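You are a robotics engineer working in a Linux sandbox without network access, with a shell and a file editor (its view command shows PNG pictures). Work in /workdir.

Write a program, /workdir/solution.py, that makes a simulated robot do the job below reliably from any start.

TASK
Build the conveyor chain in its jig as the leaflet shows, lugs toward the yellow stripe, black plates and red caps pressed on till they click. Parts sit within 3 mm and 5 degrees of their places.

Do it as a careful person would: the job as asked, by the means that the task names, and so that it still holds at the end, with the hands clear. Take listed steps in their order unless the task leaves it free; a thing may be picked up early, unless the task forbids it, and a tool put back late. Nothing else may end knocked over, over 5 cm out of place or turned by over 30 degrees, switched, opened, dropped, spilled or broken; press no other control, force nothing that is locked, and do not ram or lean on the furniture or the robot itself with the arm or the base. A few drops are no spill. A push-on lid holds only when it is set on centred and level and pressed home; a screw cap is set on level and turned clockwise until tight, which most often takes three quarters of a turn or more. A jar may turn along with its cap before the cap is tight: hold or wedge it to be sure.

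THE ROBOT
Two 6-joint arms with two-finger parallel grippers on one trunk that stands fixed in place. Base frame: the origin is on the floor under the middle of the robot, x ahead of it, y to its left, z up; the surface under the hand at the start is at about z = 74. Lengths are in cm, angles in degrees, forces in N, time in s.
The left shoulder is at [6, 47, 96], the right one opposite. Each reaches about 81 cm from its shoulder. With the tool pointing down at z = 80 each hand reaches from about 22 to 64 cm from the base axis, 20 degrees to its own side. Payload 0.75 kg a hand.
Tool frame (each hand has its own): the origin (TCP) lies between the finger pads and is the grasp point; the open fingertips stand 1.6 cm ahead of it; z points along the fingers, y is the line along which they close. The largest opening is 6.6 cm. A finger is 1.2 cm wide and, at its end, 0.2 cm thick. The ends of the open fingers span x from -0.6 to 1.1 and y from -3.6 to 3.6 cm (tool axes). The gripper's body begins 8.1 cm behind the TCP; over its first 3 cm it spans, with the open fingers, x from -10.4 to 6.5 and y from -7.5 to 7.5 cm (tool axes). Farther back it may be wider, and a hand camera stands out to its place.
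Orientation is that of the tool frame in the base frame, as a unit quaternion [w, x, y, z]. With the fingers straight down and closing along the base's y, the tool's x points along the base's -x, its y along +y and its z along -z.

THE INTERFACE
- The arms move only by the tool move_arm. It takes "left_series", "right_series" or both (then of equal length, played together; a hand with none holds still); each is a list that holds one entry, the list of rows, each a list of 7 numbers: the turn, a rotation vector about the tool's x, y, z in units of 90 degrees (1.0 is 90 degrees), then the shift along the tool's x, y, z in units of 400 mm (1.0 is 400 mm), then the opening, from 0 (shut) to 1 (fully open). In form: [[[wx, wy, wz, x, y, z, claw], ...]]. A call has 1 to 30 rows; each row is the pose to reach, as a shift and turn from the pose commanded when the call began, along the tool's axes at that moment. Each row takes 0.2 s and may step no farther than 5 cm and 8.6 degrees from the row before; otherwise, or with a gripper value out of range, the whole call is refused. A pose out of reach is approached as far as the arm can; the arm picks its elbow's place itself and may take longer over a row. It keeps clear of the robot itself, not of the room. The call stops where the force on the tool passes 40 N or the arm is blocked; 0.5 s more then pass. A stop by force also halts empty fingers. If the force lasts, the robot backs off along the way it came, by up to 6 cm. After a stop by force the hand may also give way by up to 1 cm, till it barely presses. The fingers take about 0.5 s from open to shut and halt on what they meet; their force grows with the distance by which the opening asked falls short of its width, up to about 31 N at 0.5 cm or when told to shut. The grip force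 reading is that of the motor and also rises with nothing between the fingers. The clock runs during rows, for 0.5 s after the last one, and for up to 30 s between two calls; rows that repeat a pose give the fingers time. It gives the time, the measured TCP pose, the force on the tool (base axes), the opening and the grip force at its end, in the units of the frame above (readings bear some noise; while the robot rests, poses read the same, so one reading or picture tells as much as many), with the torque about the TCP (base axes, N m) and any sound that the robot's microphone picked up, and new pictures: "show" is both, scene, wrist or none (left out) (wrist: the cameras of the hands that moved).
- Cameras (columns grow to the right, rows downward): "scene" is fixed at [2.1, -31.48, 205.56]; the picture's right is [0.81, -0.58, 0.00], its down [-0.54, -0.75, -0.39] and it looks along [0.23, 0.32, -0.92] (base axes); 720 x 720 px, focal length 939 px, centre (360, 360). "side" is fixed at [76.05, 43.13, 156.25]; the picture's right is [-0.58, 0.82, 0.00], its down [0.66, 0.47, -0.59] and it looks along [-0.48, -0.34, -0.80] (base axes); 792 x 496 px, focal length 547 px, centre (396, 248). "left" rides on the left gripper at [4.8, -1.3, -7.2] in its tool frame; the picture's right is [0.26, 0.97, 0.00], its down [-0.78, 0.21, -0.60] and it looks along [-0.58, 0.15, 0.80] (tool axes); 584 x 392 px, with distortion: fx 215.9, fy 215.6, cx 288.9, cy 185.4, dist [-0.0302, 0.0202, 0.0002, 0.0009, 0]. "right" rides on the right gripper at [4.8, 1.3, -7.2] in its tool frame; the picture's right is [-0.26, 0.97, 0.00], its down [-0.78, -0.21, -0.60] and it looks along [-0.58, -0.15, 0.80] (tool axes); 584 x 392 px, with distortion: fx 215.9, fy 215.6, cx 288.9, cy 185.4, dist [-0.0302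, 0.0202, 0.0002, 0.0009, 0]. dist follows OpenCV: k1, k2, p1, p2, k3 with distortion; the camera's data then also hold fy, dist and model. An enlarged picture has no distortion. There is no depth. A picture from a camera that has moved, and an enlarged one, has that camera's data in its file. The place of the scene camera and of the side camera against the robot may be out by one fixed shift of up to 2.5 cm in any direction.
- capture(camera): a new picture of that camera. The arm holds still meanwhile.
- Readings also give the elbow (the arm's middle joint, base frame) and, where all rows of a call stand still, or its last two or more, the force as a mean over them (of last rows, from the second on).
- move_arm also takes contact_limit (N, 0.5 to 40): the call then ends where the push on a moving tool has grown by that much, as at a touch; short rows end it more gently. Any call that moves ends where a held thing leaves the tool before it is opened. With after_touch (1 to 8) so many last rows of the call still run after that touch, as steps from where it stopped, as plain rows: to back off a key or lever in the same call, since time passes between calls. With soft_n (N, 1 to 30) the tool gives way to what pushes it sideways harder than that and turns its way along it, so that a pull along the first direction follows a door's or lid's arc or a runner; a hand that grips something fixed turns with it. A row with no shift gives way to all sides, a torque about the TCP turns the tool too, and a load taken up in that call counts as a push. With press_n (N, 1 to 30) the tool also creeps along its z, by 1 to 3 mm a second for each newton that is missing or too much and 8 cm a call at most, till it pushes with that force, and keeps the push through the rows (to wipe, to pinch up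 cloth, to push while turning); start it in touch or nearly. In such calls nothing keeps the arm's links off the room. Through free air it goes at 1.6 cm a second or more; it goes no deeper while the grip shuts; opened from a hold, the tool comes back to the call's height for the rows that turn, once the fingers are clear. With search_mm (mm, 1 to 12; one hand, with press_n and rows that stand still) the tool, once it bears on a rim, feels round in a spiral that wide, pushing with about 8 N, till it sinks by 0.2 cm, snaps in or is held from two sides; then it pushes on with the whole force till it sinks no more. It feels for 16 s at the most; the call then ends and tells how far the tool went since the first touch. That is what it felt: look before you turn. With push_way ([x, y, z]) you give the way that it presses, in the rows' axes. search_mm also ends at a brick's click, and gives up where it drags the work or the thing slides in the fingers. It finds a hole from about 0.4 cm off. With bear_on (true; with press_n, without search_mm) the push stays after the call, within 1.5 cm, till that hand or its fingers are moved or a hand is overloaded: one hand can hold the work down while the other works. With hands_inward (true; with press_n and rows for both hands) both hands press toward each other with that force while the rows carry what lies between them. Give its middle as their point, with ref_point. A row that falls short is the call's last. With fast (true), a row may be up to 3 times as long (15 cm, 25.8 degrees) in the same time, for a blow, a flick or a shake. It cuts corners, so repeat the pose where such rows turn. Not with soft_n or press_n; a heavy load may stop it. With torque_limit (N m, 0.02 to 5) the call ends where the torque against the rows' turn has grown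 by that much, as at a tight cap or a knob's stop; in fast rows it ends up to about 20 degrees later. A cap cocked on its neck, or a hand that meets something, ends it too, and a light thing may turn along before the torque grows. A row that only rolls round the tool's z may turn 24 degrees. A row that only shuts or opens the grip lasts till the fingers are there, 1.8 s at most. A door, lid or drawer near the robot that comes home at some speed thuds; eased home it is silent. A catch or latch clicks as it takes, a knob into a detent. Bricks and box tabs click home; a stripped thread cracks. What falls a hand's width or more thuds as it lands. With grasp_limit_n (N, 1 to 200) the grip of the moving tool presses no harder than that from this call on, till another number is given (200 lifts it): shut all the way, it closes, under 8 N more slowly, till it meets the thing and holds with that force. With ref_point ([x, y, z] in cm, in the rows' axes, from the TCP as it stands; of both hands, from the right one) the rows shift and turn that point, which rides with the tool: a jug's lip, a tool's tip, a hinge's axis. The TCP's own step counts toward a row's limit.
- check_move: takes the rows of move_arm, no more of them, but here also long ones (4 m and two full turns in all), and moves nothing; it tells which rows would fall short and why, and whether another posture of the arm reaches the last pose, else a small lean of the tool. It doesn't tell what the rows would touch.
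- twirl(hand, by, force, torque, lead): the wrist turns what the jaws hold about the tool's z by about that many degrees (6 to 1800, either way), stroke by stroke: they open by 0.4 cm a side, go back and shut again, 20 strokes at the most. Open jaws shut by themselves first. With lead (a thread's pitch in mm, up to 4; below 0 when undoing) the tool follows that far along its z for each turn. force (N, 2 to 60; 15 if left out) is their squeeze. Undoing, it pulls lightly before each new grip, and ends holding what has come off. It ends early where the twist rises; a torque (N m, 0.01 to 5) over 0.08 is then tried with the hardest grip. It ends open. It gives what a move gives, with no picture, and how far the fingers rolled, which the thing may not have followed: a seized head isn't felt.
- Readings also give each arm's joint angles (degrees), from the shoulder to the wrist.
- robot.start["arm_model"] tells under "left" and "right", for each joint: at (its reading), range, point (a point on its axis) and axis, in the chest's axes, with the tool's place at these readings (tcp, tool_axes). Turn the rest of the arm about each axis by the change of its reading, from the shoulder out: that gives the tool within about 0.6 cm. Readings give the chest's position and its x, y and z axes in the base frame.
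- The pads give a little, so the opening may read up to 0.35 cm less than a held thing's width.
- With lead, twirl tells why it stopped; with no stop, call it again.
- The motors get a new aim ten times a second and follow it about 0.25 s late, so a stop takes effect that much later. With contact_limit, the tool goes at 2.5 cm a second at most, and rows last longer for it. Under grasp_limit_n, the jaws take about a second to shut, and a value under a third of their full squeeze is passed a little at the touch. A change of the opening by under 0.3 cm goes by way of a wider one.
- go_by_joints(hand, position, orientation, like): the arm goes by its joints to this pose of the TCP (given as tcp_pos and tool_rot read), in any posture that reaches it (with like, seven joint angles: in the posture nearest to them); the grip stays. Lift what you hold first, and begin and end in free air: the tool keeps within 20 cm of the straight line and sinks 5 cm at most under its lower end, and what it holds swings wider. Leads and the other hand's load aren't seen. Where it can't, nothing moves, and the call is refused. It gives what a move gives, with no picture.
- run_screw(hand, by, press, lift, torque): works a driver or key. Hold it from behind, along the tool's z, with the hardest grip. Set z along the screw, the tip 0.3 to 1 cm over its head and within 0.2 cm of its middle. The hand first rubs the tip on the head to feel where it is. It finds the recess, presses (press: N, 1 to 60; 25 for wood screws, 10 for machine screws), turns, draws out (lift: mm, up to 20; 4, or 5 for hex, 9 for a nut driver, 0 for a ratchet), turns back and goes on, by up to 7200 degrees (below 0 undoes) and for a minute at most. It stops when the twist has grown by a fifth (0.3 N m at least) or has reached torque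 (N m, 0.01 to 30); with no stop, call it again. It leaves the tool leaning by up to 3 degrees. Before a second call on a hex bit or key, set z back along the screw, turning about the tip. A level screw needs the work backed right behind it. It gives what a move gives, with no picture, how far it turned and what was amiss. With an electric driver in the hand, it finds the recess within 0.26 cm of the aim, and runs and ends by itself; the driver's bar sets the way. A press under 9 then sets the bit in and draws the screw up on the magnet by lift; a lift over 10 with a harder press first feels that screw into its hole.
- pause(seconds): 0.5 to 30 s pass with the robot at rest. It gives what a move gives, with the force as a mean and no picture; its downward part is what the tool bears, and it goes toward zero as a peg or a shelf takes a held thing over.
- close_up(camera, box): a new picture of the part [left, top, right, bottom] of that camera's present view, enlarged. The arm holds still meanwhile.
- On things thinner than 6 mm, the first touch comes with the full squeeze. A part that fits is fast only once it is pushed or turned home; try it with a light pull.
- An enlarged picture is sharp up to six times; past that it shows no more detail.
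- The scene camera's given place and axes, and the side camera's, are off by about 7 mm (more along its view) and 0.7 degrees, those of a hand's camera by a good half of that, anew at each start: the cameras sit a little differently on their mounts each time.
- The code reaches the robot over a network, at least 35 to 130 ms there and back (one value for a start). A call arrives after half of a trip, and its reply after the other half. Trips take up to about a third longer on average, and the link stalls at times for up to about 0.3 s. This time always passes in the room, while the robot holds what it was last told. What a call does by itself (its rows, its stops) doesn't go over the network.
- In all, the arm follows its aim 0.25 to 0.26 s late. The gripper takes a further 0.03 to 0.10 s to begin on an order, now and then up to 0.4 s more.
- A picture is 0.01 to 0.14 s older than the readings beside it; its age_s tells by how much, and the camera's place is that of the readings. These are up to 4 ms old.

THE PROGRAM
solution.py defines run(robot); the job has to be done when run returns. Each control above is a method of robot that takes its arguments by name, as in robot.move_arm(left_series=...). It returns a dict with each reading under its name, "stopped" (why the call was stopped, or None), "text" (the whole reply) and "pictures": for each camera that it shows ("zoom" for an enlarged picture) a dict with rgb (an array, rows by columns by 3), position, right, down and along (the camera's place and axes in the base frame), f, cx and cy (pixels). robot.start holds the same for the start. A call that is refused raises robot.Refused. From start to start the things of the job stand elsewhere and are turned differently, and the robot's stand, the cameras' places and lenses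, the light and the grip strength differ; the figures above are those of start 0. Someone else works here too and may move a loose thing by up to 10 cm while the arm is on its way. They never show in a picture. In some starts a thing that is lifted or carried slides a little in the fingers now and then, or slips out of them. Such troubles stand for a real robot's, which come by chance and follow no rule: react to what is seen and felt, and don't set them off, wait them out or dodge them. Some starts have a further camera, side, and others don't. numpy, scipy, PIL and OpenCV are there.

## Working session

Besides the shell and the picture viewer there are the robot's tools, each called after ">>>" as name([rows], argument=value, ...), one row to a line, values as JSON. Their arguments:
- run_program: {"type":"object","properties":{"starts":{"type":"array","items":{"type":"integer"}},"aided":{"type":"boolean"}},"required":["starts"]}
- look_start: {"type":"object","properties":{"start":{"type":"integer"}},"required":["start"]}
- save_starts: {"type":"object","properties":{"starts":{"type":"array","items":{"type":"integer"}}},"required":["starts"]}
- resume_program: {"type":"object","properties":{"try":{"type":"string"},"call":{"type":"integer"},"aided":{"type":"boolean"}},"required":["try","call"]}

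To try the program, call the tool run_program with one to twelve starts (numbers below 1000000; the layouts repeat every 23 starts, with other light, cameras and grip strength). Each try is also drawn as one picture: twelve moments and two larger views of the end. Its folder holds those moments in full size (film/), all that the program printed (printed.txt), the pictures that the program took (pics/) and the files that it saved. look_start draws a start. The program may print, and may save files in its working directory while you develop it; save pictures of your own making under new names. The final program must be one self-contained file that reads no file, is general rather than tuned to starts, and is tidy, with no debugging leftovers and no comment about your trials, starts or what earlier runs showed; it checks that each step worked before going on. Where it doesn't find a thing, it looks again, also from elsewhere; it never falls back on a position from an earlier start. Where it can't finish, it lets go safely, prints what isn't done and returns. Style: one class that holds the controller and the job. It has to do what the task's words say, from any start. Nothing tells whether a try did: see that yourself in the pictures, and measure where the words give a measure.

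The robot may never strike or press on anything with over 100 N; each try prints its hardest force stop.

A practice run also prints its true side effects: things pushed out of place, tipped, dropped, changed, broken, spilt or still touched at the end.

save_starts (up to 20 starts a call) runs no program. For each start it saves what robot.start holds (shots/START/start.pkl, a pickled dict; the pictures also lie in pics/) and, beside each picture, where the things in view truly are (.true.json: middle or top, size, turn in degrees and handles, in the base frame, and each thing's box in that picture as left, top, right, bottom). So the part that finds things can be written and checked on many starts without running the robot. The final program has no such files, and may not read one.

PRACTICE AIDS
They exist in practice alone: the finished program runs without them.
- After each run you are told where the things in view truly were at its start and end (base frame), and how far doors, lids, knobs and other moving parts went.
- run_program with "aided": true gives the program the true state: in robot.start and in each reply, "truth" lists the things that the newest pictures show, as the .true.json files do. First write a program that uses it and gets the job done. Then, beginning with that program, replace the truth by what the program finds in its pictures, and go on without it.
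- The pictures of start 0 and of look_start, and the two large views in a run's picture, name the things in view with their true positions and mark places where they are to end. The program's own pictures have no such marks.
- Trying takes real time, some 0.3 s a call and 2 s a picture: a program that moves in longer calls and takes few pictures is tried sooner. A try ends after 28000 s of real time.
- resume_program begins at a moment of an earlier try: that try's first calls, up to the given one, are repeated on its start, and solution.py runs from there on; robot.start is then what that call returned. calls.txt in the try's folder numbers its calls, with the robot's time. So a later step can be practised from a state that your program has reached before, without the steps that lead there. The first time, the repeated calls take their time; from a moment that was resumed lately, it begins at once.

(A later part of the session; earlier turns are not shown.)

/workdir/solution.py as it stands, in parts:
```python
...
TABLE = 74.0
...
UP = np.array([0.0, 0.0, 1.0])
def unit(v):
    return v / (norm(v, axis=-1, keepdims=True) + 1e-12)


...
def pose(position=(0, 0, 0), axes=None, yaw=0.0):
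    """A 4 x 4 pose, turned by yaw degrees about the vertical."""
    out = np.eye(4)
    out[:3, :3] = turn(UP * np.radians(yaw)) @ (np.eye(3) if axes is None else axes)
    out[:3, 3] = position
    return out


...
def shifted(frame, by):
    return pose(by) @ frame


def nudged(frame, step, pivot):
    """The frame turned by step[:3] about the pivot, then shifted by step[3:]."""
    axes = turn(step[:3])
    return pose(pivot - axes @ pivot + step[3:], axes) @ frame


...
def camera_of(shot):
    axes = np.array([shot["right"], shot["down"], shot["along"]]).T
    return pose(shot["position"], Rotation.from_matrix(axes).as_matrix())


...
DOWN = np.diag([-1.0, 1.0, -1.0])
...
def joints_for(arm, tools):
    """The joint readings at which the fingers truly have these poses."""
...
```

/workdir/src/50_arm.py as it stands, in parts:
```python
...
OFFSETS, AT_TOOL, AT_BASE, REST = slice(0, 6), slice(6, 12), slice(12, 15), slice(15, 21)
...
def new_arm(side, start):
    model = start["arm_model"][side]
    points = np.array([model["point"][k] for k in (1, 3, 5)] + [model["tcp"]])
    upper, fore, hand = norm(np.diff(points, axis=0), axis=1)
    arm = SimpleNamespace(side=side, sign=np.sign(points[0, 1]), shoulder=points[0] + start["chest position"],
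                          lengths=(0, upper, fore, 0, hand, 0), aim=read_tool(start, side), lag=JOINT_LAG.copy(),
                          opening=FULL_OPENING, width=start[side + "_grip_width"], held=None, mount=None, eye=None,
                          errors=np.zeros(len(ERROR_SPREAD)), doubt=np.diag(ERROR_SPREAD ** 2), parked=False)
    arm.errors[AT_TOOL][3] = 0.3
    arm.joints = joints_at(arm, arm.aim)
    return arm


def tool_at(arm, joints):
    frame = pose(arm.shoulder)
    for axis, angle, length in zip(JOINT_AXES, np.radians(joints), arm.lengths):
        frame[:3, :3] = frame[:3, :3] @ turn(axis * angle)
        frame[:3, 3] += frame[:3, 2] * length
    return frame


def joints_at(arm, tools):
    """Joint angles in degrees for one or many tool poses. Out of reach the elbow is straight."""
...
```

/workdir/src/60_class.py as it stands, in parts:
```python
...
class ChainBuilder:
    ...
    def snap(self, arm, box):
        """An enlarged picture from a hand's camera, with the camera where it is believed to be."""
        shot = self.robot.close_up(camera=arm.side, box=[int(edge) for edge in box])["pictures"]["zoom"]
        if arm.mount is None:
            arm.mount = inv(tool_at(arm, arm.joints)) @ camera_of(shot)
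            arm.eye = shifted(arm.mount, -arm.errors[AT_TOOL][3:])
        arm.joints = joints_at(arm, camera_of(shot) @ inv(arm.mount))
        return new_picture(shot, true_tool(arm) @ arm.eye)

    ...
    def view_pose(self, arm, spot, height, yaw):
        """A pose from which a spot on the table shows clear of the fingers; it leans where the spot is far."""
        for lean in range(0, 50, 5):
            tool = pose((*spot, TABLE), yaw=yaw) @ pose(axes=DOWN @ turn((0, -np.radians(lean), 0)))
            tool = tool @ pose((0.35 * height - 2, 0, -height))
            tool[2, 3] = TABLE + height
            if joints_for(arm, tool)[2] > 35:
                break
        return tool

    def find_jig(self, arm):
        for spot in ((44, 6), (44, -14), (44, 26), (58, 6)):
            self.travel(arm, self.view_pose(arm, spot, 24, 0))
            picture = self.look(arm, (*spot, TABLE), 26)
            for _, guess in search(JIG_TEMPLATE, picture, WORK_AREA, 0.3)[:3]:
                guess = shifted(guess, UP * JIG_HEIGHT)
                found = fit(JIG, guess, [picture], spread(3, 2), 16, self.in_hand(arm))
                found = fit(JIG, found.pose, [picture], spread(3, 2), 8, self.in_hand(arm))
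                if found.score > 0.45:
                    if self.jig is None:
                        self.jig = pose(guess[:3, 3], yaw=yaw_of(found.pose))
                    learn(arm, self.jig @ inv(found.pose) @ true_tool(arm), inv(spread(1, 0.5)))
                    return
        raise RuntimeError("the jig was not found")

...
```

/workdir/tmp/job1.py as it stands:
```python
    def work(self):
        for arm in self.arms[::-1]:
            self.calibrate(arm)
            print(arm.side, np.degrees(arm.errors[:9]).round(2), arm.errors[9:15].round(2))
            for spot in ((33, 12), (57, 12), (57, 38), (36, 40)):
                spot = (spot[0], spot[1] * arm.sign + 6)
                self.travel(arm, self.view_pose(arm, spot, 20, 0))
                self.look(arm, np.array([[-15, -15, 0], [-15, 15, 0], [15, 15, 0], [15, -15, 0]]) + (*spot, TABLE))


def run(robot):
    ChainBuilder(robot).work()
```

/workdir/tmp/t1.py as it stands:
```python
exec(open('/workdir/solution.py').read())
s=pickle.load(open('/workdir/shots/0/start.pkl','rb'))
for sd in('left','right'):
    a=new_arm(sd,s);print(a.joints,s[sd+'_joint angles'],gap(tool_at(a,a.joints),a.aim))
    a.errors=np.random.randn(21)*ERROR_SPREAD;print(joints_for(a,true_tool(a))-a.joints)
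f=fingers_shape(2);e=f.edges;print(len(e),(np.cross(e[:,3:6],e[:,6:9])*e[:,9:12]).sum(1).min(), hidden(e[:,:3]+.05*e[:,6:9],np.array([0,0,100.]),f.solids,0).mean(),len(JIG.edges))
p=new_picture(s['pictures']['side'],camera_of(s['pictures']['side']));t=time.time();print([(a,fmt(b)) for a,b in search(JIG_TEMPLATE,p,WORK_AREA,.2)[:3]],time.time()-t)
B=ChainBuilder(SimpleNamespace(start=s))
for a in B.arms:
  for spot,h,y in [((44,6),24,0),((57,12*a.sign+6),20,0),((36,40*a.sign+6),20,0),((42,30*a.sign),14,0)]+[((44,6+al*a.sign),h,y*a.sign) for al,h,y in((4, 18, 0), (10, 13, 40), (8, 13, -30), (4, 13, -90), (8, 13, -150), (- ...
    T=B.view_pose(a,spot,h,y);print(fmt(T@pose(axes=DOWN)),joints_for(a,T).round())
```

```bash
cd /workdir && python3 - <<'E'
s=open('src/60_class.py').read()
a=s.index("        for lean in range(0, 50, 5):");b=s.index("    def find_jig")
s=s[:a]+'''        spot = np.array([*spot, TABLE])
        upright = pose(spot, DOWN, yaw) @ pose((0.35 * height - 2, 0, -height))
        axis = unit(np.cross(spot - arm.shoulder, UP))
        for lean in np.radians(range(0, 45, 4)):
            tool = nudged(upright, np.r_[axis * lean, 0, 0, 0], spot)
            tool[2, 3] = TABLE + height
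            if joints_for(arm, tool)[2] > 35:
                break
        return tool

'''+s[b:]
open('src/60_class.py','w').write(s)
E
cat src/{00,10,20,30,40,45,50,60}_*.py tmp/job1.py tools/dev.py > solution.py; cd tmp; python3 t1.py | tail -10
```

```text
(34.74 2.01 98.00 y-0.6 t12.0) [60. 48. 39. -1. 80. 60.]
(48.83 -8.55 94.00 y-0.6 t12.0) [42. 51. 43. -1. 75. 42.]
(31.00 -34.00 94.00 y0.0 t0.0) [ 27.   2. 113.   0.  65.  27.]
(39.10 -30.00 88.00 y0.0 t0.0) [27. 23. 99.  0. 58. 27.]
(38.18 0.04 92.00 y-0.3 t8.0) [56. 53. 42. -0. 77. 56.]
(41.45 -3.04 87.00 y-40.0 t4.0) [51. 57. 44. -0. 75. 91.]
(41.21 -3.96 87.00 y30.0 t4.0) [51. 55. 47. -0. 74. 21.]
(42.90 -1.96 87.00 y90.3 t8.0) [ 51.  59.  41.   0.  72. -39.]
(45.04 -4.66 87.00 y149.9 t8.0) [  47.   56.   46.    0.   70. -103.]
(40.34 4.22 87.00 y60.2 t20.0) [56. 58. 45.  0. 57. -4.]
```

>>> run_program(starts=[0,1,2,3,4,5,6,7,8,9])

```text
start 0: the program ran to its end; ended at 5 s after 3 calls; force stops 0; side effects: none; picture: runs/007_start0/film.png
truly, at the start (base frame, cm): pin link middle [53.6, 12.6, 76.1], turned -33.0 degrees; lug plate middle [35.9, -24.3, 76.4], turned -100.0 degrees; pin link middle [25.2, 14.3, 76.1], turned 56.0 degrees; lug plate middle [43.3, -25.7, 76.4], turned -103.0 degrees; bush link middle [31.3, 41.1, 75.2], turned -93.0 degrees; bush link middle [30.5, 30.4, 75.2], turned -94.0 degrees; bush link middle [24.2, 37.9, 75.2], turned -80.0 degrees; white chain roller middle [34.1, -13.8, 74.8], turned -100.0 degrees; white chain roller middle [49.0, 19.1, 74.8], turned -102.0 degrees; white chain roller middle [30.9, -8.3, 74.8], turned 50.0 degrees; white chain roller middle [35.5, 17.4, 74.8], turned 45.0 degrees; white chain roller middle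 [52.6, -28.6, 74.8], turned -93.0 degrees; white chain roller middle [26.2, -2.1, 74.8], turned 130.0 degrees; red pin cap middle [30.3, 5.8, 74.6], turned -44.0 degrees; red pin cap middle [53.8, -23.7, 74.6], turned -129.0 degrees; red pin cap middle [24.8, -36.3, 74.6], turned -121.0 degrees
truly, at the end (base frame, cm): pin link middle [53.6, 12.6, 76.1], turned -33.0 degrees; lug plate middle [35.9, -24.3, 76.4], turned -100.0 degrees; pin link middle [25.2, 14.3, 76.1], turned 56.0 degrees; lug plate middle [43.3, -25.7, 76.4], turned -103.0 degrees; bush link middle [31.3, 41.1, 75.2], turned -93.0 degrees; bush link middle [30.5, 30.4, 75.2], turned -94.0 degrees; bush link middle [24.2, 37.9, 75.2], turned -80.0 degrees; white chain roller middle [34.1, -13.8, 74.8], turned -100.0 degrees; white chain roller middle [49.0, 19.1, 74.8], turned -102.0 degrees; white chain roller middle [30.9, -8.3, 74.8], turned 50.0 degrees; white chain roller middle [35.5, 17.4, 74.8], turned 45.0 degrees; white chain roller middle [52.6, -28.6, 74.8], turned -93.0 degrees; white chain roller middle [26.2, -2.1, 74.8], turned 130.0 degrees; red pin cap middle [30.3, 5.8, 74.6], turned -44.0 degrees; red pin cap middle [53.8, -23.7, 74.6], turned -129.0 degrees; red pin cap middle [24.8, -36.3, 74.6], turned -121.0 degrees
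Traceback (most recent call last):
  File "solution.py", line 867, in run
    try: job.work()
         ~~~~~~~~^^
  File "solution.py", line 809, in work
    self.calibrate(arm)
    ~~~~~~~~~~~~~~^^^^^
  File "solution.py", line 796, in calibrate
    if self.find_fingers(arm):
       ~~~~~~~~~~~~~~~~~^^^^^
  File "solution.py", line 728, in find_fingers
    picture = self.look(arm, carry(true_tool(arm), corners), 0.5)
  File "solution.py", line 711, in look
    whole = new_picture(self.robot.start["pictures"][arm.side], true_tool(arm) @ arm.eye)
                                                                ~~~~~~~~~~~~~~~^~~~~~~~~
ValueError: matmul: Input operand 1 does not have enough dimensions (has 0, gufunc core with signature (n?,k),(k,m?)->(n?,m?) requires 1)

calls 3 sim 5 real 4 cpu 1

start 1: the program ran to its end; ended at 5 s after 3 calls; force stops 0; side effects: none; picture: runs/007_start1/film.png
truly, at the start (base frame, cm): pin link middle [54.2, 48.1, 76.1], turned 52.0 degrees; lug plate middle [56.7, -36.7, 75.0], turned -166.0 degrees; pin link middle [53.7, -7.2, 76.1], turned -32.0 degrees; lug plate middle [38.7, -13.7, 75.0], turned 146.0 degrees; bush link middle [44.4, 47.1, 75.2], turned -72.0 degrees; bush link middle [35.9, 25.3, 75.2], turned -114.0 degrees; bush link middle [36.4, 40.8, 75.2], turned -76.0 degrees; white chain roller middle [58.4, 0.6, 74.8], turned 180.0 degrees; white chain roller middle [45.6, 26.4, 74.8], turned -147.0 degrees; white chain roller middle [28.1, 15.2, 74.8], turned 102.0 degrees; white chain roller middle [37.7, -1.6, 74.8], turned 29.0 degrees; white chain roller middle [56.9, 18.4, 74.8], turned 141.0 degrees; white chain roller middle [56.3, 12.2, 74.8], turned -169.0 degrees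; red pin cap middle [51.9, -15.6, 74.6], turned 143.0 degrees; red pin cap middle [47.4, -33.6, 74.6], turned -42.0 degrees; red pin cap middle [35.0, 11.2, 74.6], turned 5.0 degrees
truly, at the end (base frame, cm): pin link middle [54.2, 48.1, 76.1], turned 52.0 degrees; lug plate middle [56.7, -36.7, 75.0], turned -166.0 degrees; pin link middle [53.7, -7.2, 76.1], turned -32.0 degrees; lug plate middle [38.7, -13.7, 75.0], turned 146.0 degrees; bush link middle [44.4, 47.1, 75.2], turned -72.0 degrees; bush link middle [35.9, 25.3, 75.2], turned -114.0 degrees; bush link middle [36.4, 40.8, 75.2], turned -76.0 degrees; white chain roller middle [58.4, 0.6, 74.8], turned 180.0 degrees; white chain roller middle [45.6, 26.4, 74.8], turned -147.0 degrees; white chain roller middle [28.1, 15.2, 74.8], turned 102.0 degrees; white chain roller middle [37.7, -1.6, 74.8], turned 29.0 degrees; white chain roller middle [56.9, 18.4, 74.8], turned 141.0 degrees; white chain roller middle [56.3, 12.2, 74.8], turned -169.0 degrees; red pin cap middle [51.9, -15.6, 74.6], turned 143.0 degrees; red pin cap middle [47.4, -33.6, 74.6], turned -42.0 degrees; red pin cap middle [35.0, 11.2, 74.6], turned 5.0 degrees
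Traceback (most recent call last):
  File "solution.py", line 867, in run
    try: job.work()
         ~~~~~~~~^^
  File "solution.py", line 809, in work
    self.calibrate(arm)
    ~~~~~~~~~~~~~~^^^^^
  File "solution.py", line 796, in calibrate
    if self.find_fingers(arm):
       ~~~~~~~~~~~~~~~~~^^^^^
  File "solution.py", line 728, in find_fingers
    picture = self.look(arm, carry(true_tool(arm), corners), 0.5)
  File "solution.py", line 711, in look
    whole = new_picture(self.robot.start["pictures"][arm.side], true_tool(arm) @ arm.eye)
                                                                ~~~~~~~~~~~~~~~^~~~~~~~~
ValueError: matmul: Input operand 1 does not have enough dimensions (has 0, gufunc core with signature (n?,k),(k,m?)->(n?,m?) requires 1)

calls 3 sim 5 real 4 cpu 1

start 2: the program ran to its end; ended at 5 s after 3 calls; force stops 0; side effects: none; picture: runs/007_start2/film.png
truly, at the start (base frame, cm): pin link middle [54.3, 5.6, 76.1], turned -150.0 degrees; lug plate middle [46.2, -18.5, 75.4], turned 32.0 degrees; pin link middle [34.6, 13.8, 76.1], turned -75.0 degrees; lug plate middle [30.4, -9.3, 75.0], turned 2.0 degrees; bush link middle [36.1, 49.2, 75.2], turned -91.0 degrees; bush link middle [35.4, 39.5, 75.2], turned -122.0 degrees; bush link middle [28.2, 46.8, 75.2], turned -67.0 degrees; white chain roller middle [35.8, 1.1, 74.8], turned 161.0 degrees; white chain roller middle [26.1, 13.8, 74.8], turned -144.0 degrees; white chain roller middle [32.9, -25.6, 74.8], turned 37.0 degrees; white chain roller middle [23.8, 26.1, 74.8], turned -81.0 degrees; white chain roller middle [26.1, 19.4, 74.8], turned 144.0 degrees; white chain roller middle [62.0, -23.4, 74.8], turned 86.0 degrees; red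 pin cap middle [40.5, -30.3, 74.6], turned 157.0 degrees; red pin cap middle [26.0, -0.3, 74.6], turned -45.0 degrees; red pin cap middle [50.4, 0.0, 74.6], turned -152.0 degrees
truly, at the end (base frame, cm): pin link middle [54.3, 5.6, 76.1], turned -150.0 degrees; lug plate middle [46.2, -18.5, 75.4], turned 32.0 degrees; pin link middle [34.6, 13.8, 76.1], turned -75.0 degrees; lug plate middle [30.4, -9.3, 75.0], turned 2.0 degrees; bush link middle [36.1, 49.2, 75.2], turned -91.0 degrees; bush link middle [35.4, 39.5, 75.2], turned -122.0 degrees; bush link middle [28.2, 46.8, 75.2], turned -67.0 degrees; white chain roller middle [35.8, 1.1, 74.8], turned 161.0 degrees; white chain roller middle [26.1, 13.8, 74.8], turned -144.0 degrees; white chain roller middle [32.9, -25.6, 74.8], turned 37.0 degrees; white chain roller middle [23.8, 26.1, 74.8], turned -81.0 degrees; white chain roller middle [26.1, 19.4, 74.8], turned 144.0 degrees; white chain roller middle [62.0, -23.4, 74.8], turned 86.0 degrees; red pin cap middle [40.5, -30.3, 74.6], turned 157.0 degrees; red pin cap middle [26.0, -0.3, 74.6], turned -45.0 degrees; red pin cap middle [50.4, 0.0, 74.6], turned -152.0 degrees
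Traceback (most recent call last):
  File "solution.py", line 867, in run
    try: job.work()
         ~~~~~~~~^^
  File "solution.py", line 809, in work
    self.calibrate(arm)
    ~~~~~~~~~~~~~~^^^^^
  File "solution.py", line 796, in calibrate
    if self.find_fingers(arm):
       ~~~~~~~~~~~~~~~~~^^^^^
  File "solution.py", line 728, in find_fingers
    picture = self.look(arm, carry(true_tool(arm), corners), 0.5)
  File "solution.py", line 711, in look
    whole = new_picture(self.robot.start["pictures"][arm.side], true_tool(arm) @ arm.eye)
                                                                ~~~~~~~~~~~~~~~^~~~~~~~~
ValueError: matmul: Input operand 1 does not have enough dimensions (has 0, gufunc core with signature (n?,k),(k,m?)->(n?,m?) requires 1)

calls 3 sim 5 real 4 cpu 1

start 3: the program ran to its end; ended at 5 s after 3 calls; force stops 0; side effects: none; picture: runs/007_start3/film.png
truly, at the start (base frame, cm): pin link middle [56.7, 9.9, 76.1], turned -137.0 degrees; lug plate middle [72.3, -22.3, 75.0], turned -66.0 degrees; pin link middle [31.2, -21.0, 76.1], turned 85.0 degrees; lug plate middle [55.6, -26.5, 76.4], turned -86.0 degrees; bush link middle [36.3, 45.7, 75.2], turned -103.0 degrees; bush link middle [38.6, 32.8, 75.2], turned -81.0 degrees; bush link middle [30.6, 30.5, 75.2], turned -56.0 degrees; white chain roller middle [35.1, 10.5, 74.8], turned 49.0 degrees; white chain roller middle [39.8, -0.5, 74.8], turned 117.0 degrees; white chain roller middle [32.0, -1.3, 74.8], turned -8.0 degrees; white chain roller middle [57.7, 20.2, 74.8], turned 44.0 degrees; white chain roller middle [39.8, -19.3, 74.8], turned 74.0 degrees; white chain roller middle [29.2, 8.7, 74.8], turned 174.0 degrees; red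 pin cap middle [37.8, -30.7, 74.6], turned -89.0 degrees; red pin cap middle [31.8, -5.7, 74.6], turned 72.0 degrees; red pin cap middle [43.7, -39.7, 74.6], turned 108.0 degrees
truly, at the end (base frame, cm): pin link middle [56.7, 9.9, 76.1], turned -137.0 degrees; lug plate middle [72.3, -22.3, 75.0], turned -66.0 degrees; pin link middle [31.2, -21.0, 76.1], turned 85.0 degrees; lug plate middle [55.6, -26.5, 76.4], turned -86.0 degrees; bush link middle [36.3, 45.7, 75.2], turned -103.0 degrees; bush link middle [38.6, 32.8, 75.2], turned -81.0 degrees; bush link middle [30.6, 30.5, 75.2], turned -56.0 degrees; white chain roller middle [35.1, 10.5, 74.8], turned 49.0 degrees; white chain roller middle [39.8, -0.5, 74.8], turned 117.0 degrees; white chain roller middle [32.0, -1.3, 74.8], turned -8.0 degrees; white chain roller middle [57.7, 20.2, 74.8], turned 44.0 degrees; white chain roller middle [39.8, -19.3, 74.8], turned 74.0 degrees; white chain roller middle [29.2, 8.7, 74.8], turned 174.0 degrees; red pin cap middle [37.8, -30.7, 74.6], turned -89.0 degrees; red pin cap middle [31.8, -5.7, 74.6], turned 72.0 degrees; red pin cap middle [43.7, -39.7, 74.6], turned 108.0 degrees
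Traceback (most recent call last):
  File "solution.py", line 867, in run
    try: job.work()
         ~~~~~~~~^^
  File "solution.py", line 809, in work
    self.calibrate(arm)
    ~~~~~~~~~~~~~~^^^^^
  File "solution.py", line 796, in calibrate
    if self.find_fingers(arm):
       ~~~~~~~~~~~~~~~~~^^^^^
  File "solution.py", line 728, in find_fingers
    picture = self.look(arm, carry(true_tool(arm), corners), 0.5)
  File "solution.py", line 711, in look
    whole = new_picture(self.robot.start["pictures"][arm.side], true_tool(arm) @ arm.eye)
                                                                ~~~~~~~~~~~~~~~^~~~~~~~~
ValueError: matmul: Input operand 1 does not have enough dimensions (has 0, gufunc core with signature (n?,k),(k,m?)->(n?,m?) requires 1)

calls 3 sim 5 real 4 cpu 1

start 4: the program ran to its end; ended at 5 s after 3 calls; force stops 0; side effects: none; picture: runs/007_start4/film.png
truly, at the start (base frame, cm): pin link middle [39.0, 10.6, 76.1], turned -120.0 degrees; lug plate middle [35.0, -16.3, 75.2], turned -56.0 degrees; pin link middle [56.1, -11.1, 76.1], turned -176.0 degrees; lug plate middle [46.3, -22.0, 76.4], turned -84.0 degrees; bush link middle [39.3, 42.4, 75.2], turned -91.0 degrees; bush link middle [38.5, 25.0, 75.2], turned -82.0 degrees; bush link middle [33.3, 34.8, 75.2], turned -94.0 degrees; white chain roller middle [40.8, -3.2, 74.8], turned 152.0 degrees; white chain roller middle [45.3, -34.3, 74.8], turned 155.0 degrees; white chain roller middle [31.4, -1.7, 74.8], turned -20.0 degrees; white chain roller middle [36.0, -35.6, 74.8], turned -163.0 degrees; white chain roller middle [33.2, 19.7, 74.8], turned 39.0 degrees; white chain roller middle [61.6, -30.9, 74.8], turned 36.0 degrees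; red pin cap middle [40.4, -35.7, 74.6], turned -17.0 degrees; red pin cap middle [26.4, -27.3, 74.6], turned 45.0 degrees; red pin cap middle [39.6, 2.4, 74.6], turned -39.0 degrees
truly, at the end (base frame, cm): pin link middle [39.0, 10.6, 76.1], turned -120.0 degrees; lug plate middle [35.0, -16.3, 75.2], turned -56.0 degrees; pin link middle [56.1, -11.1, 76.1], turned -176.0 degrees; lug plate middle [46.3, -22.0, 76.4], turned -84.0 degrees; bush link middle [39.3, 42.4, 75.2], turned -91.0 degrees; bush link middle [38.5, 25.0, 75.2], turned -82.0 degrees; bush link middle [33.3, 34.8, 75.2], turned -94.0 degrees; white chain roller middle [40.8, -3.2, 74.8], turned 152.0 degrees; white chain roller middle [45.3, -34.3, 74.8], turned 155.0 degrees; white chain roller middle [31.4, -1.7, 74.8], turned -20.0 degrees; white chain roller middle [36.0, -35.6, 74.8], turned -163.0 degrees; white chain roller middle [33.2, 19.7, 74.8], turned 39.0 degrees; white chain roller middle [61.6, -30.9, 74.8], turned 36.0 degrees; red pin cap middle [40.4, -35.7, 74.6], turned -17.0 degrees; red pin cap middle [26.4, -27.3, 74.6], turned 45.0 degrees; red pin cap middle [39.6, 2.4, 74.6], turned -39.0 degrees
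Traceback (most recent call last):
  File "solution.py", line 867, in run
    try: job.work()
         ~~~~~~~~^^
  File "solution.py", line 809, in work
    self.calibrate(arm)
    ~~~~~~~~~~~~~~^^^^^
  File "solution.py", line 796, in calibrate
    if self.find_fingers(arm):
       ~~~~~~~~~~~~~~~~~^^^^^
  File "solution.py", line 728, in find_fingers
    picture = self.look(arm, carry(true_tool(arm), corners), 0.5)
  File "solution.py", line 711, in look
    whole = new_picture(self.robot.start["pictures"][arm.side], true_tool(arm) @ arm.eye)
                                                                ~~~~~~~~~~~~~~~^~~~~~~~~
ValueError: matmul: Input operand 1 does not have enough dimensions (has 0, gufunc core with signature (n?,k),(k,m?)->(n?,m?) requires 1)

calls 3 sim 5 real 4 cpu 1

start 5: the program ran to its end; ended at 5 s after 3 calls; force stops 0; side effects: none; picture: runs/007_start5/film.png
truly, at the start (base frame, cm): pin link middle [29.5, 25.0, 76.1], turned -94.0 degrees; lug plate middle [45.1, -24.8, 76.4], turned -77.0 degrees; pin link middle [24.0, 24.4, 76.1], turned -93.0 degrees; lug plate middle [30.8, -21.8, 75.0], turned -87.0 degrees; bush link middle [35.1, 51.7, 75.2], turned -74.0 degrees; bush link middle [30.6, 39.3, 75.2], turned -89.0 degrees; bush link middle [26.2, 43.6, 75.2], turned -87.0 degrees; white chain roller middle [30.7, -0.9, 74.8], turned -123.0 degrees; white chain roller middle [50.6, 6.0, 74.8], turned -72.0 degrees; white chain roller middle [34.6, 6.8, 74.8], turned 167.0 degrees; white chain roller middle [56.1, 16.2, 74.8], turned 31.0 degrees; white chain roller middle [51.4, -8.9, 74.8], turned -129.0 degrees; white chain roller middle [42.1, -13.4, 74.8], turned 77.0 degrees; red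 pin cap middle [53.0, -1.7, 74.6], turned 36.0 degrees; red pin cap middle [29.6, 6.8, 74.6], turned 50.0 degrees; red pin cap middle [23.0, -6.4, 74.6], turned 149.0 degrees
truly, at the end (base frame, cm): pin link middle [29.5, 25.0, 76.1], turned -94.0 degrees; lug plate middle [45.1, -24.8, 76.4], turned -77.0 degrees; pin link middle [24.0, 24.4, 76.1], turned -93.0 degrees; lug plate middle [30.8, -21.8, 75.0], turned -87.0 degrees; bush link middle [35.1, 51.7, 75.2], turned -74.0 degrees; bush link middle [30.6, 39.3, 75.2], turned -89.0 degrees; bush link middle [26.2, 43.6, 75.2], turned -87.0 degrees; white chain roller middle [30.7, -0.9, 74.8], turned -123.0 degrees; white chain roller middle [50.6, 6.0, 74.8], turned -72.0 degrees; white chain roller middle [34.6, 6.8, 74.8], turned 167.0 degrees; white chain roller middle [56.1, 16.2, 74.8], turned 31.0 degrees; white chain roller middle [51.4, -8.9, 74.8], turned -129.0 degrees; white chain roller middle [42.1, -13.4, 74.8], turned 77.0 degrees; red pin cap middle [53.0, -1.7, 74.6], turned 36.0 degrees; red pin cap middle [29.6, 6.8, 74.6], turned 50.0 degrees; red pin cap middle [23.0, -6.4, 74.6], turned 149.0 degrees
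Traceback (most recent call last):
  File "solution.py", line 867, in run
    try: job.work()
         ~~~~~~~~^^
  File "solution.py", line 809, in work
    self.calibrate(arm)
    ~~~~~~~~~~~~~~^^^^^
  File "solution.py", line 796, in calibrate
    if self.find_fingers(arm):
       ~~~~~~~~~~~~~~~~~^^^^^
  File "solution.py", line 728, in find_fingers
    picture = self.look(arm, carry(true_tool(arm), corners), 0.5)
  File "solution.py", line 711, in look
    whole = new_picture(self.robot.start["pictures"][arm.side], true_tool(arm) @ arm.eye)
                                                                ~~~~~~~~~~~~~~~^~~~~~~~~
ValueError: matmul: Input operand 1 does not have enough dimensions (has 0, gufunc core with signature (n?,k),(k,m?)->(n?,m?) requires 1)

calls 3 sim 5 real 4 cpu 0

start 6: the program ran to its end; ended at 5 s after 3 calls; force stops 0; side effects: none; picture: runs/007_start6/film.png
truly, at the start (base frame, cm): pin link middle [67.1, 45.0, 76.1], turned -152.0 degrees; lug plate middle [46.9, -20.2, 76.4], turned -75.0 degrees; pin link middle [30.4, 25.0, 76.1], turned -41.0 degrees; lug plate middle [60.0, -15.6, 75.3], turned -152.0 degrees; bush link middle [40.5, 52.7, 75.2], turned -126.0 degrees; bush link middle [39.6, 28.0, 75.2], turned -110.0 degrees; bush link middle [31.2, 39.6, 75.2], turned -107.0 degrees; white chain roller middle [33.8, -9.8, 74.8], turned -158.0 degrees; white chain roller middle [53.5, -29.5, 74.8], turned 52.0 degrees; white chain roller middle [60.3, -8.3, 74.8], turned 118.0 degrees; white chain roller middle [40.8, -6.8, 74.8], turned 76.0 degrees; white chain roller middle [59.3, 2.3, 74.8], turned 160.0 degrees; white chain roller middle [34.3, 12.3, 74.8], turned -66.0 degrees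; red pin cap middle [28.1, -13.1, 74.6], turned -108.0 degrees; red pin cap middle [30.5, -25.7, 74.6], turned 60.0 degrees; red pin cap middle [53.4, -9.4, 74.6], turned -30.0 degrees
truly, at the end (base frame, cm): pin link middle [67.1, 45.0, 76.1], turned -152.0 degrees; lug plate middle [46.9, -20.2, 76.4], turned -75.0 degrees; pin link middle [30.4, 25.0, 76.1], turned -41.0 degrees; lug plate middle [60.0, -15.6, 75.3], turned -152.0 degrees; bush link middle [40.5, 52.7, 75.2], turned -126.0 degrees; bush link middle [39.6, 28.0, 75.2], turned -110.0 degrees; bush link middle [31.2, 39.6, 75.2], turned -107.0 degrees; white chain roller middle [33.8, -9.8, 74.8], turned -158.0 degrees; white chain roller middle [53.5, -29.5, 74.8], turned 52.0 degrees; white chain roller middle [60.3, -8.3, 74.8], turned 118.0 degrees; white chain roller middle [40.8, -6.8, 74.8], turned 76.0 degrees; white chain roller middle [59.3, 2.3, 74.8], turned 160.0 degrees; white chain roller middle [34.3, 12.3, 74.8], turned -66.0 degrees; red pin cap middle [28.1, -13.1, 74.6], turned -108.0 degrees; red pin cap middle [30.5, -25.7, 74.6], turned 60.0 degrees; red pin cap middle [53.4, -9.4, 74.6], turned -30.0 degrees
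Traceback (most recent call last):
  File "solution.py", line 867, in run
    try: job.work()
         ~~~~~~~~^^
  File "solution.py", line 809, in work
    self.calibrate(arm)
    ~~~~~~~~~~~~~~^^^^^
  File "solution.py", line 796, in calibrate
    if self.find_fingers(arm):
       ~~~~~~~~~~~~~~~~~^^^^^
  File "solution.py", line 728, in find_fingers
    picture = self.look(arm, carry(true_tool(arm), corners), 0.5)
  File "solution.py", line 711, in look
    whole = new_picture(self.robot.start["pictures"][arm.side], true_tool(arm) @ arm.eye)
                                                                ~~~~~~~~~~~~~~~^~~~~~~~~
ValueError: matmul: Input operand 1 does not have enough dimensions (has 0, gufunc core with signature (n?,k),(k,m?)->(n?,m?) requires 1)

calls 3 sim 5 real 4 cpu 1

start 7: the program ran to its end; ended at 5 s after 3 calls; force stops 0; side effects: none; picture: runs/007_start7/film.png
truly, at the start (base frame, cm): pin link middle [30.3, 14.5, 76.1], turned 58.0 degrees; lug plate middle [41.7, -23.2, 76.4], turned -86.0 degrees; pin link middle [55.1, 2.2, 76.1], turned 111.0 degrees; lug plate middle [48.4, -13.0, 75.0], turned -21.0 degrees; bush link middle [31.7, 50.4, 75.2], turned -116.0 degrees; bush link middle [33.4, 40.7, 75.2], turned -102.0 degrees; bush link middle [24.5, 28.0, 75.2], turned -73.0 degrees; white chain roller middle [26.3, -8.8, 74.8], turned -173.0 degrees; white chain roller middle [34.0, 0.3, 74.8], turned 39.0 degrees; white chain roller middle [55.1, 10.1, 74.8], turned -110.0 degrees; white chain roller middle [51.2, 25.8, 74.8], turned -23.0 degrees; white chain roller middle [36.0, -5.1, 74.8], turned -76.0 degrees; white chain roller middle [28.5, -3.2, 74.8], turned 64.0 degrees; red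 pin cap middle [24.1, -32.8, 74.6], turned -17.0 degrees; red pin cap middle [49.1, 6.7, 74.6], turned 84.0 degrees; red pin cap middle [49.5, 0.4, 74.6], turned 36.0 degrees
truly, at the end (base frame, cm): pin link middle [30.3, 14.5, 76.1], turned 58.0 degrees; lug plate middle [41.7, -23.2, 76.4], turned -86.0 degrees; pin link middle [55.1, 2.2, 76.1], turned 111.0 degrees; lug plate middle [48.4, -13.0, 75.0], turned -21.0 degrees; bush link middle [31.7, 50.4, 75.2], turned -116.0 degrees; bush link middle [33.4, 40.7, 75.2], turned -102.0 degrees; bush link middle [24.5, 28.0, 75.2], turned -73.0 degrees; white chain roller middle [26.3, -8.8, 74.8], turned -173.0 degrees; white chain roller middle [34.0, 0.3, 74.8], turned 39.0 degrees; white chain roller middle [55.1, 10.1, 74.8], turned -110.0 degrees; white chain roller middle [51.2, 25.8, 74.8], turned -23.0 degrees; white chain roller middle [36.0, -5.1, 74.8], turned -76.0 degrees; white chain roller middle [28.5, -3.2, 74.8], turned 64.0 degrees; red pin cap middle [24.1, -32.8, 74.6], turned -17.0 degrees; red pin cap middle [49.1, 6.7, 74.6], turned 84.0 degrees; red pin cap middle [49.5, 0.4, 74.6], turned 36.0 degrees
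Traceback (most recent call last):
  File "solution.py", line 867, in run
    try: job.work()
         ~~~~~~~~^^
  File "solution.py", line 809, in work
    self.calibrate(arm)
    ~~~~~~~~~~~~~~^^^^^
  File "solution.py", line 796, in calibrate
    if self.find_fingers(arm):
       ~~~~~~~~~~~~~~~~~^^^^^
  File "solution.py", line 728, in find_fingers
    picture = self.look(arm, carry(true_tool(arm), corners), 0.5)
  File "solution.py", line 711, in look
    whole = new_picture(self.robot.start["pictures"][arm.side], true_tool(arm) @ arm.eye)
                                                                ~~~~~~~~~~~~~~~^~~~~~~~~
ValueError: matmul: Input operand 1 does not have enough dimensions (has 0, gufunc core with signature (n?,k),(k,m?)->(n?,m?) requires 1)

calls 3 sim 5 real 4 cpu 1

start 8: the program ran to its end; ended at 5 s after 3 calls; force stops 0; side effects: none; picture: runs/007_start8/film.png
truly, at the start (base frame, cm): pin link middle [48.5, 53.6, 76.1], turned 47.0 degrees; lug plate middle [34.6, -20.5, 75.4], turned 66.0 degrees; pin link middle [52.4, 4.2, 76.1], turned 137.0 degrees; lug plate middle [44.8, -17.3, 76.4], turned -74.0 degrees; bush link middle [31.1, 49.4, 75.2], turned -97.0 degrees; bush link middle [23.8, 26.6, 75.2], turned -104.0 degrees; bush link middle [32.9, 36.7, 75.2], turned -91.0 degrees; white chain roller middle [33.2, 16.5, 74.8], turned -144.0 degrees; white chain roller middle [32.1, 9.3, 74.8], turned -55.0 degrees; white chain roller middle [33.9, 0.3, 74.8], turned -122.0 degrees; white chain roller middle [28.0, -11.8, 74.8], turned -66.0 degrees; white chain roller middle [61.4, -16.6, 74.8], turned -97.0 degrees; white chain roller middle [51.0, -7.9, 74.8], turned 83.0 degrees; red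 pin cap middle [53.8, -29.9, 74.6], turned 9.0 degrees; red pin cap middle [54.0, -18.3, 74.6], turned 141.0 degrees; red pin cap middle [26.6, 18.3, 74.6], turned -161.0 degrees
truly, at the end (base frame, cm): pin link middle [48.5, 53.6, 76.1], turned 47.0 degrees; lug plate middle [34.6, -20.5, 75.4], turned 66.0 degrees; pin link middle [52.4, 4.2, 76.1], turned 137.0 degrees; lug plate middle [44.8, -17.3, 76.4], turned -74.0 degrees; bush link middle [31.1, 49.4, 75.2], turned -97.0 degrees; bush link middle [23.8, 26.6, 75.2], turned -104.0 degrees; bush link middle [32.9, 36.7, 75.2], turned -91.0 degrees; white chain roller middle [33.2, 16.5, 74.8], turned -144.0 degrees; white chain roller middle [32.1, 9.3, 74.8], turned -55.0 degrees; white chain roller middle [33.9, 0.3, 74.8], turned -122.0 degrees; white chain roller middle [28.0, -11.8, 74.8], turned -66.0 degrees; white chain roller middle [61.4, -16.6, 74.8], turned -97.0 degrees; white chain roller middle [51.0, -7.9, 74.8], turned 83.0 degrees; red pin cap middle [53.8, -29.9, 74.6], turned 9.0 degrees; red pin cap middle [54.0, -18.3, 74.6], turned 141.0 degrees; red pin cap middle [26.6, 18.3, 74.6], turned -161.0 degrees
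Traceback (most recent call last):
  File "solution.py", line 867, in run
    try: job.work()
         ~~~~~~~~^^
  File "solution.py", line 809, in work
    self.calibrate(arm)
    ~~~~~~~~~~~~~~^^^^^
  File "solution.py", line 796, in calibrate
    if self.find_fingers(arm):
       ~~~~~~~~~~~~~~~~~^^^^^
  File "solution.py", line 728, in find_fingers
    picture = self.look(arm, carry(true_tool(arm), corners), 0.5)
  File "solution.py", line 711, in look
    whole = new_picture(self.robot.start["pictures"][arm.side], true_tool(arm) @ arm.eye)
                                                                ~~~~~~~~~~~~~~~^~~~~~~~~
ValueError: matmul: Input operand 1 does not have enough dimensions (has 0, gufunc core with signature (n?,k),(k,m?)->(n?,m?) requires 1)

calls 3 sim 5 real 4 cpu 1

start 9: the program ran to its end; ended at 5 s after 3 calls; force stops 0; side effects: none; picture: runs/007_start9/film.png
truly, at the start (base frame, cm): pin link middle [21.0, 23.7, 76.1], turned 110.0 degrees; lug plate middle [37.2, -19.3, 76.4], turned -90.0 degrees; pin link middle [48.0, 27.8, 76.1], turned -128.0 degrees; lug plate middle [47.5, -2.8, 75.0], turned -14.0 degrees; bush link middle [27.7, 45.9, 75.2], turned -131.0 degrees; bush link middle [27.5, 24.2, 75.2], turned -71.0 degrees; bush link middle [20.5, 38.0, 75.2], turned -72.0 degrees; white chain roller middle [26.3, 3.7, 74.8], turned -109.0 degrees; white chain roller middle [46.2, 6.4, 74.8], turned 8.0 degrees; white chain roller middle [26.6, -33.4, 74.8], turned 9.0 degrees; white chain roller middle [48.8, 16.5, 74.8], turned 18.0 degrees; white chain roller middle [27.2, 10.9, 74.8], turned -121.0 degrees; white chain roller middle [36.1, -32.3, 74.8], turned 179.0 degrees; red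 pin cap middle [21.9, -19.8, 74.6], turned 177.0 degrees; red pin cap middle [44.7, -10.9, 74.6], turned -132.0 degrees; red pin cap middle [42.3, -28.8, 74.6], turned 1.0 degrees
truly, at the end (base frame, cm): pin link middle [21.0, 23.7, 76.1], turned 110.0 degrees; lug plate middle [37.2, -19.3, 76.4], turned -90.0 degrees; pin link middle [48.0, 27.8, 76.1], turned -128.0 degrees; lug plate middle [47.5, -2.8, 75.0], turned -14.0 degrees; bush link middle [27.7, 45.9, 75.2], turned -131.0 degrees; bush link middle [27.5, 24.2, 75.2], turned -71.0 degrees; bush link middle [20.5, 38.0, 75.2], turned -72.0 degrees; white chain roller middle [26.3, 3.7, 74.8], turned -109.0 degrees; white chain roller middle [46.2, 6.4, 74.8], turned 8.0 degrees; white chain roller middle [26.6, -33.4, 74.8], turned 9.0 degrees; white chain roller middle [48.8, 16.5, 74.8], turned 18.0 degrees; white chain roller middle [27.2, 10.9, 74.8], turned -121.0 degrees; white chain roller middle [36.1, -32.3, 74.8], turned 179.0 degrees; red pin cap middle [21.9, -19.8, 74.6], turned 177.0 degrees; red pin cap middle [44.7, -10.9, 74.6], turned -132.0 degrees; red pin cap middle [42.3, -28.8, 74.6], turned 1.0 degrees
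Traceback (most recent call last):
  File "solution.py", line 867, in run
    try: job.work()
         ~~~~~~~~^^
  File "solution.py", line 809, in work
    self.calibrate(arm)
    ~~~~~~~~~~~~~~^^^^^
  File "solution.py", line 796, in calibrate
    if self.find_fingers(arm):
       ~~~~~~~~~~~~~~~~~^^^^^
  File "solution.py", line 728, in find_fingers
    picture = self.look(arm, carry(true_tool(arm), corners), 0.5)
  File "solution.py", line 711, in look
    whole = new_picture(self.robot.start["pictures"][arm.side], true_tool(arm) @ arm.eye)
                                                                ~~~~~~~~~~~~~~~^~~~~~~~~
ValueError: matmul: Input operand 1 does not have enough dimensions (has 0, gufunc core with signature (n?,k),(k,m?)->(n?,m?) requires 1)

calls 3 sim 5 real 3 cpu 0
```

```bash
cd /workdir && python3 - <<'E'
s=open('src/60_class.py').read()
s=s.replace('''        if arm.mount is None:
            arm.mount = inv(tool_at(arm, arm.joints)) @ camera_of(shot)
            arm.eye = shifted(arm.mount, -arm.errors[AT_TOOL][3:])
''','')
open('src/60_class.py','w').write(s)
s=open('src/50_arm.py').read()
s=s.replace(" held=None, mount=None, eye=None,"," held=None,")
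s=s.replace('''    arm.joints = joints_at(arm, arm.aim)
''','''    arm.joints = joints_at(arm, arm.aim)
    arm.mount = inv(arm.aim) @ camera_of(start["pictures"][side])
    arm.eye = shifted(arm.mount, -arm.errors[AT_TOOL][3:])
''')
open('src/50_arm.py','w').write(s)
E
cat src/{00,10,20,30,40,45,50,60}_*.py tmp/job1.py tools/dev.py > solution.py
```

```text
(no output)
```

>>> run_program(starts=[1])

```text
start 1: the program ran to its end; ended at 63 s after 58 calls; force stops 0; side effects: none; picture: runs/008_start1/film.png
truly, at the start (base frame, cm): pin link middle [54.2, 48.1, 76.1], turned 52.0 degrees; lug plate middle [56.7, -36.7, 75.0], turned -166.0 degrees; pin link middle [53.7, -7.2, 76.1], turned -32.0 degrees; lug plate middle [38.7, -13.7, 75.0], turned 146.0 degrees; bush link middle [44.4, 47.1, 75.2], turned -72.0 degrees; bush link middle [35.9, 25.3, 75.2], turned -114.0 degrees; bush link middle [36.4, 40.8, 75.2], turned -76.0 degrees; white chain roller middle [58.4, 0.6, 74.8], turned 180.0 degrees; white chain roller middle [45.6, 26.4, 74.8], turned -147.0 degrees; white chain roller middle [28.1, 15.2, 74.8], turned 102.0 degrees; white chain roller middle [37.7, -1.6, 74.8], turned 29.0 degrees; white chain roller middle [56.9, 18.4, 74.8], turned 141.0 degrees; white chain roller middle [56.3, 12.2, 74.8], turned -169.0 degrees; red pin cap middle [51.9, -15.6, 74.6], turned 143.0 degrees; red pin cap middle [47.4, -33.6, 74.6], turned -42.0 degrees; red pin cap middle [35.0, 11.2, 74.6], turned 5.0 degrees
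truly, at the end (base frame, cm): pin link middle [54.2, 48.1, 76.1], turned 52.0 degrees; lug plate middle [56.7, -36.7, 75.0], turned -166.0 degrees; pin link middle [53.7, -7.2, 76.1], turned -32.0 degrees; lug plate middle [38.7, -13.7, 75.0], turned 146.0 degrees; bush link middle [44.4, 47.1, 75.2], turned -72.0 degrees; bush link middle [35.9, 25.3, 75.2], turned -114.0 degrees; bush link middle [36.4, 40.8, 75.2], turned -76.0 degrees; white chain roller middle [58.4, 0.6, 74.8], turned 180.0 degrees; white chain roller middle [45.6, 26.4, 74.8], turned -147.0 degrees; white chain roller middle [28.1, 15.2, 74.8], turned 102.0 degrees; white chain roller middle [37.7, -1.6, 74.8], turned 29.0 degrees; white chain roller middle [56.9, 18.4, 74.8], turned 141.0 degrees; white chain roller middle [56.3, 12.2, 74.8], turned -169.0 degrees; red pin cap middle [51.9, -15.6, 74.6], turned 143.0 degrees; red pin cap middle [47.4, -33.6, 74.6], turned -42.0 degrees; red pin cap middle [35.0, 11.2, 74.6], turned 5.0 degrees
right [ 1.83 -0.   -0.16 -0.34 -0.75  1.83  0.02  0.    0.05] [ 0.33  0.01 -0.01  1.14 -0.94 -0.22]
left [ 2.49 -0.11 -0.09 -1.37 -0.8  -2.11  0.15 -0.01 -0.05] [ 0.26  0.02  0.   -2.08 -1.24  0.02]
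calls 58 sim 63 real 78 cpu 3
```

```bash
cd /workdir && cut -c1-170 runs/008_start1/log.txt | grep -E "fit|REPLY" | head -50
```

```text
[1] REPLY None {"left joints allow a turn about the tool's z of": [190.0, -160.0]}
[2] REPLY None {"right joints allow a turn about the tool's z of": [150.0, -200.0]}
[3] REPLY None {"right joints allow a turn about the tool's z of": [150.0, -200.0]}
[4]   fit other find_fingers<calibrate<work s=0.95 n=208 (-0.02 -0.25 0.36 y0.1 t0.1) <0.1 -0.0 0.1 | -0.02 -0.25 0.36>
[5] REPLY None {"right joints allow a turn about the tool's z of": [150.0, -200.0]}
[6]   fit other find_fingers<calibrate<work s=0.98 n=201 (-0.04 -0.26 0.42 y0.1 t0.1) <0.0 -0.0 0.1 | -0.02 -0.01 0.06>
[7] REPLY None {"right joints allow a turn about the tool's z of": [150.0, -200.0]}
[8] REPLY None {"right joints allow a turn about the tool's z of": [110.0, -230.0]}
[9]   fit jig find_jig<calibrate<work s=0.85 n=508 (47.14 4.57 76.01 y-87.6 t0.7) <-0.7 0.2 0.9 | 0.14 -0.43 0.01>
[9]   fit jig find_jig<calibrate<work s=0.85 n=508 (47.14 4.57 76.02 y-87.6 t0.7) <-0.0 -0.0 -0.0 | -0.00 -0.00 0.01>
[10] REPLY None {"right joints allow a turn about the tool's z of": [120.0, -220.0]}
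[11]   fit jig locate<look_at_jig<calibrate s=0.86 n=625 (46.79 4.78 75.95 y-87.6 t0.2) <-0.0 0.2 -0.0 | -0.21 -0.22 -0.05>
[12] REPLY None {"right joints allow a turn about the tool's z of": [80.0, -260.0]}
[13]   fit jig locate<look_at_jig<calibrate s=0.88 n=348 (46.88 4.95 76.02 y-87.6 t0.2) <0.1 0.2 -0.1 | -0.12 -0.05 0.02>
[14] REPLY None {"right joints allow a turn about the tool's z of": [150.0, -190.0]}
[15]   fit jig locate<look_at_jig<calibrate s=0.81 n=331 (46.94 5.01 75.97 y-87.6 t0.0) <-0.0 0.0 0.0 | -0.06 0.01 -0.03>
[16] REPLY None {"right joints allow a turn about the tool's z of": [210.0, -130.0]}
[17]   fit jig locate<look_at_jig<calibrate s=0.83 n=564 (47.05 4.95 75.95 y-87.6 t0.2) <-0.2 -0.1 0.0 | 0.05 -0.05 -0.05>
[18] REPLY None {"right joints allow a turn about the tool's z of": [280.0, -70.0]}
[19]   fit jig locate<look_at_jig<calibrate s=0.83 n=398 (46.87 4.92 75.97 y-87.6 t0.3) <0.0 0.3 0.0 | -0.13 -0.08 -0.03>
[20] REPLY None {"right joints allow a turn about the tool's z of": [180.0, -160.0]}
[21]   fit jig locate<look_at_jig<calibrate s=0.88 n=493 (47.26 4.99 76.07 y-87.5 t0.2) <-0.1 -0.1 0.1 | 0.26 -0.01 0.07>
[22] REPLY None {"right joints allow a turn about the tool's z of": [110.0, -230.0]}
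[24] REPLY None {"right joints allow a turn about the tool's z of": [130.0, -210.0]}
[26] REPLY None {"right joints allow a turn about the tool's z of": [150.0, -190.0]}
[28] REPLY None {"right joints allow a turn about the tool's z of": [140.0, -200.0]}
[30] REPLY None {"right joints allow a turn about the tool's z of": [160.0, -190.0]}
[31] REPLY None {"left joints allow a turn about the tool's z of": [200.0, -140.0]}
[32] REPLY None {"left joints allow a turn about the tool's z of": [200.0, -140.0]}
[33]   fit other find_fingers<calibrate<work s=0.85 n=208 (-0.01 -0.02 0.58 y0.2 t0.1) <-0.0 0.1 0.2 | -0.01 -0.02 0.58>
[34] REPLY None {"left joints allow a turn about the tool's z of": [200.0, -140.0]}
[35]   fit other find_fingers<calibrate<work s=0.91 n=203 (-0.01 -0.02 0.58 y0.3 t0.1) <0.1 0.0 0.1 | 0.00 0.00 0.00>
[36] REPLY None {"left joints allow a turn about the tool's z of": [200.0, -140.0]}
[37] REPLY None {"left joints allow a turn about the tool's z of": [220.0, -120.0]}
[38]   fit jig find_jig<calibrate<work s=0.81 n=454 (47.52 5.27 75.78 y-92.3 t1.7) <1.6 -0.6 2.1 | 0.52 -0.07 -0.22>
[38]   fit jig find_jig<calibrate<work s=0.81 n=454 (47.52 5.26 75.78 y-92.3 t1.8) <0.0 -0.0 0.0 | -0.00 -0.00 0.00>
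[39] REPLY None {"left joints allow a turn about the tool's z of": [210.0, -130.0]}
[40]   fit jig locate<look_at_jig<calibrate s=0.82 n=570 (47.10 4.87 76.07 y-87.5 t0.3) <0.0 0.3 0.0 | 0.10 -0.13 0.07>
[41] REPLY None {"left joints allow a turn about the tool's z of": [250.0, -100.0]}
[42]   fit jig locate<look_at_jig<calibrate s=0.80 n=350 (47.09 4.96 76.02 y-87.5 t0.4) <0.1 -0.4 0.1 | 0.09 -0.04 0.02>
[43] REPLY None {"left joints allow a turn about the tool's z of": [180.0, -170.0]}
[44]   fit jig locate<look_at_jig<calibrate s=0.81 n=315 (47.06 4.99 76.02 y-87.6 t0.1) <0.1 -0.1 0.0 | 0.06 -0.01 0.02>
[45] REPLY None {"left joints allow a turn about the tool's z of": [120.0, -220.0]}
[46]   fit jig locate<look_at_jig<calibrate s=0.84 n=552 (47.05 5.06 76.12 y-87.6 t0.2) <-0.0 -0.2 -0.0 | 0.05 0.06 0.12>
[47] REPLY None {"left joints allow a turn about the tool's z of": [50.0, -290.0]}
[48]   fit jig locate<look_at_jig<calibrate s=0.71 n=393 (47.05 4.93 76.04 y-87.5 t0.5) <-0.5 0.1 0.0 | 0.05 -0.07 0.04>
[49] REPLY None {"left joints allow a turn about the tool's z of": [150.0, -190.0]}
[50]   fit jig locate<look_at_jig<calibrate s=0.86 n=483 (46.90 5.00 75.94 y-87.7 t0.2) <0.0 0.1 -0.1 | -0.10 0.00 -0.06>
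[51] REPLY None {"left joints allow a turn about the tool's z of": [220.0, -120.0]}
[53] REPLY None {"left joints allow a turn about the tool's z of": [200.0, -140.0]}
```

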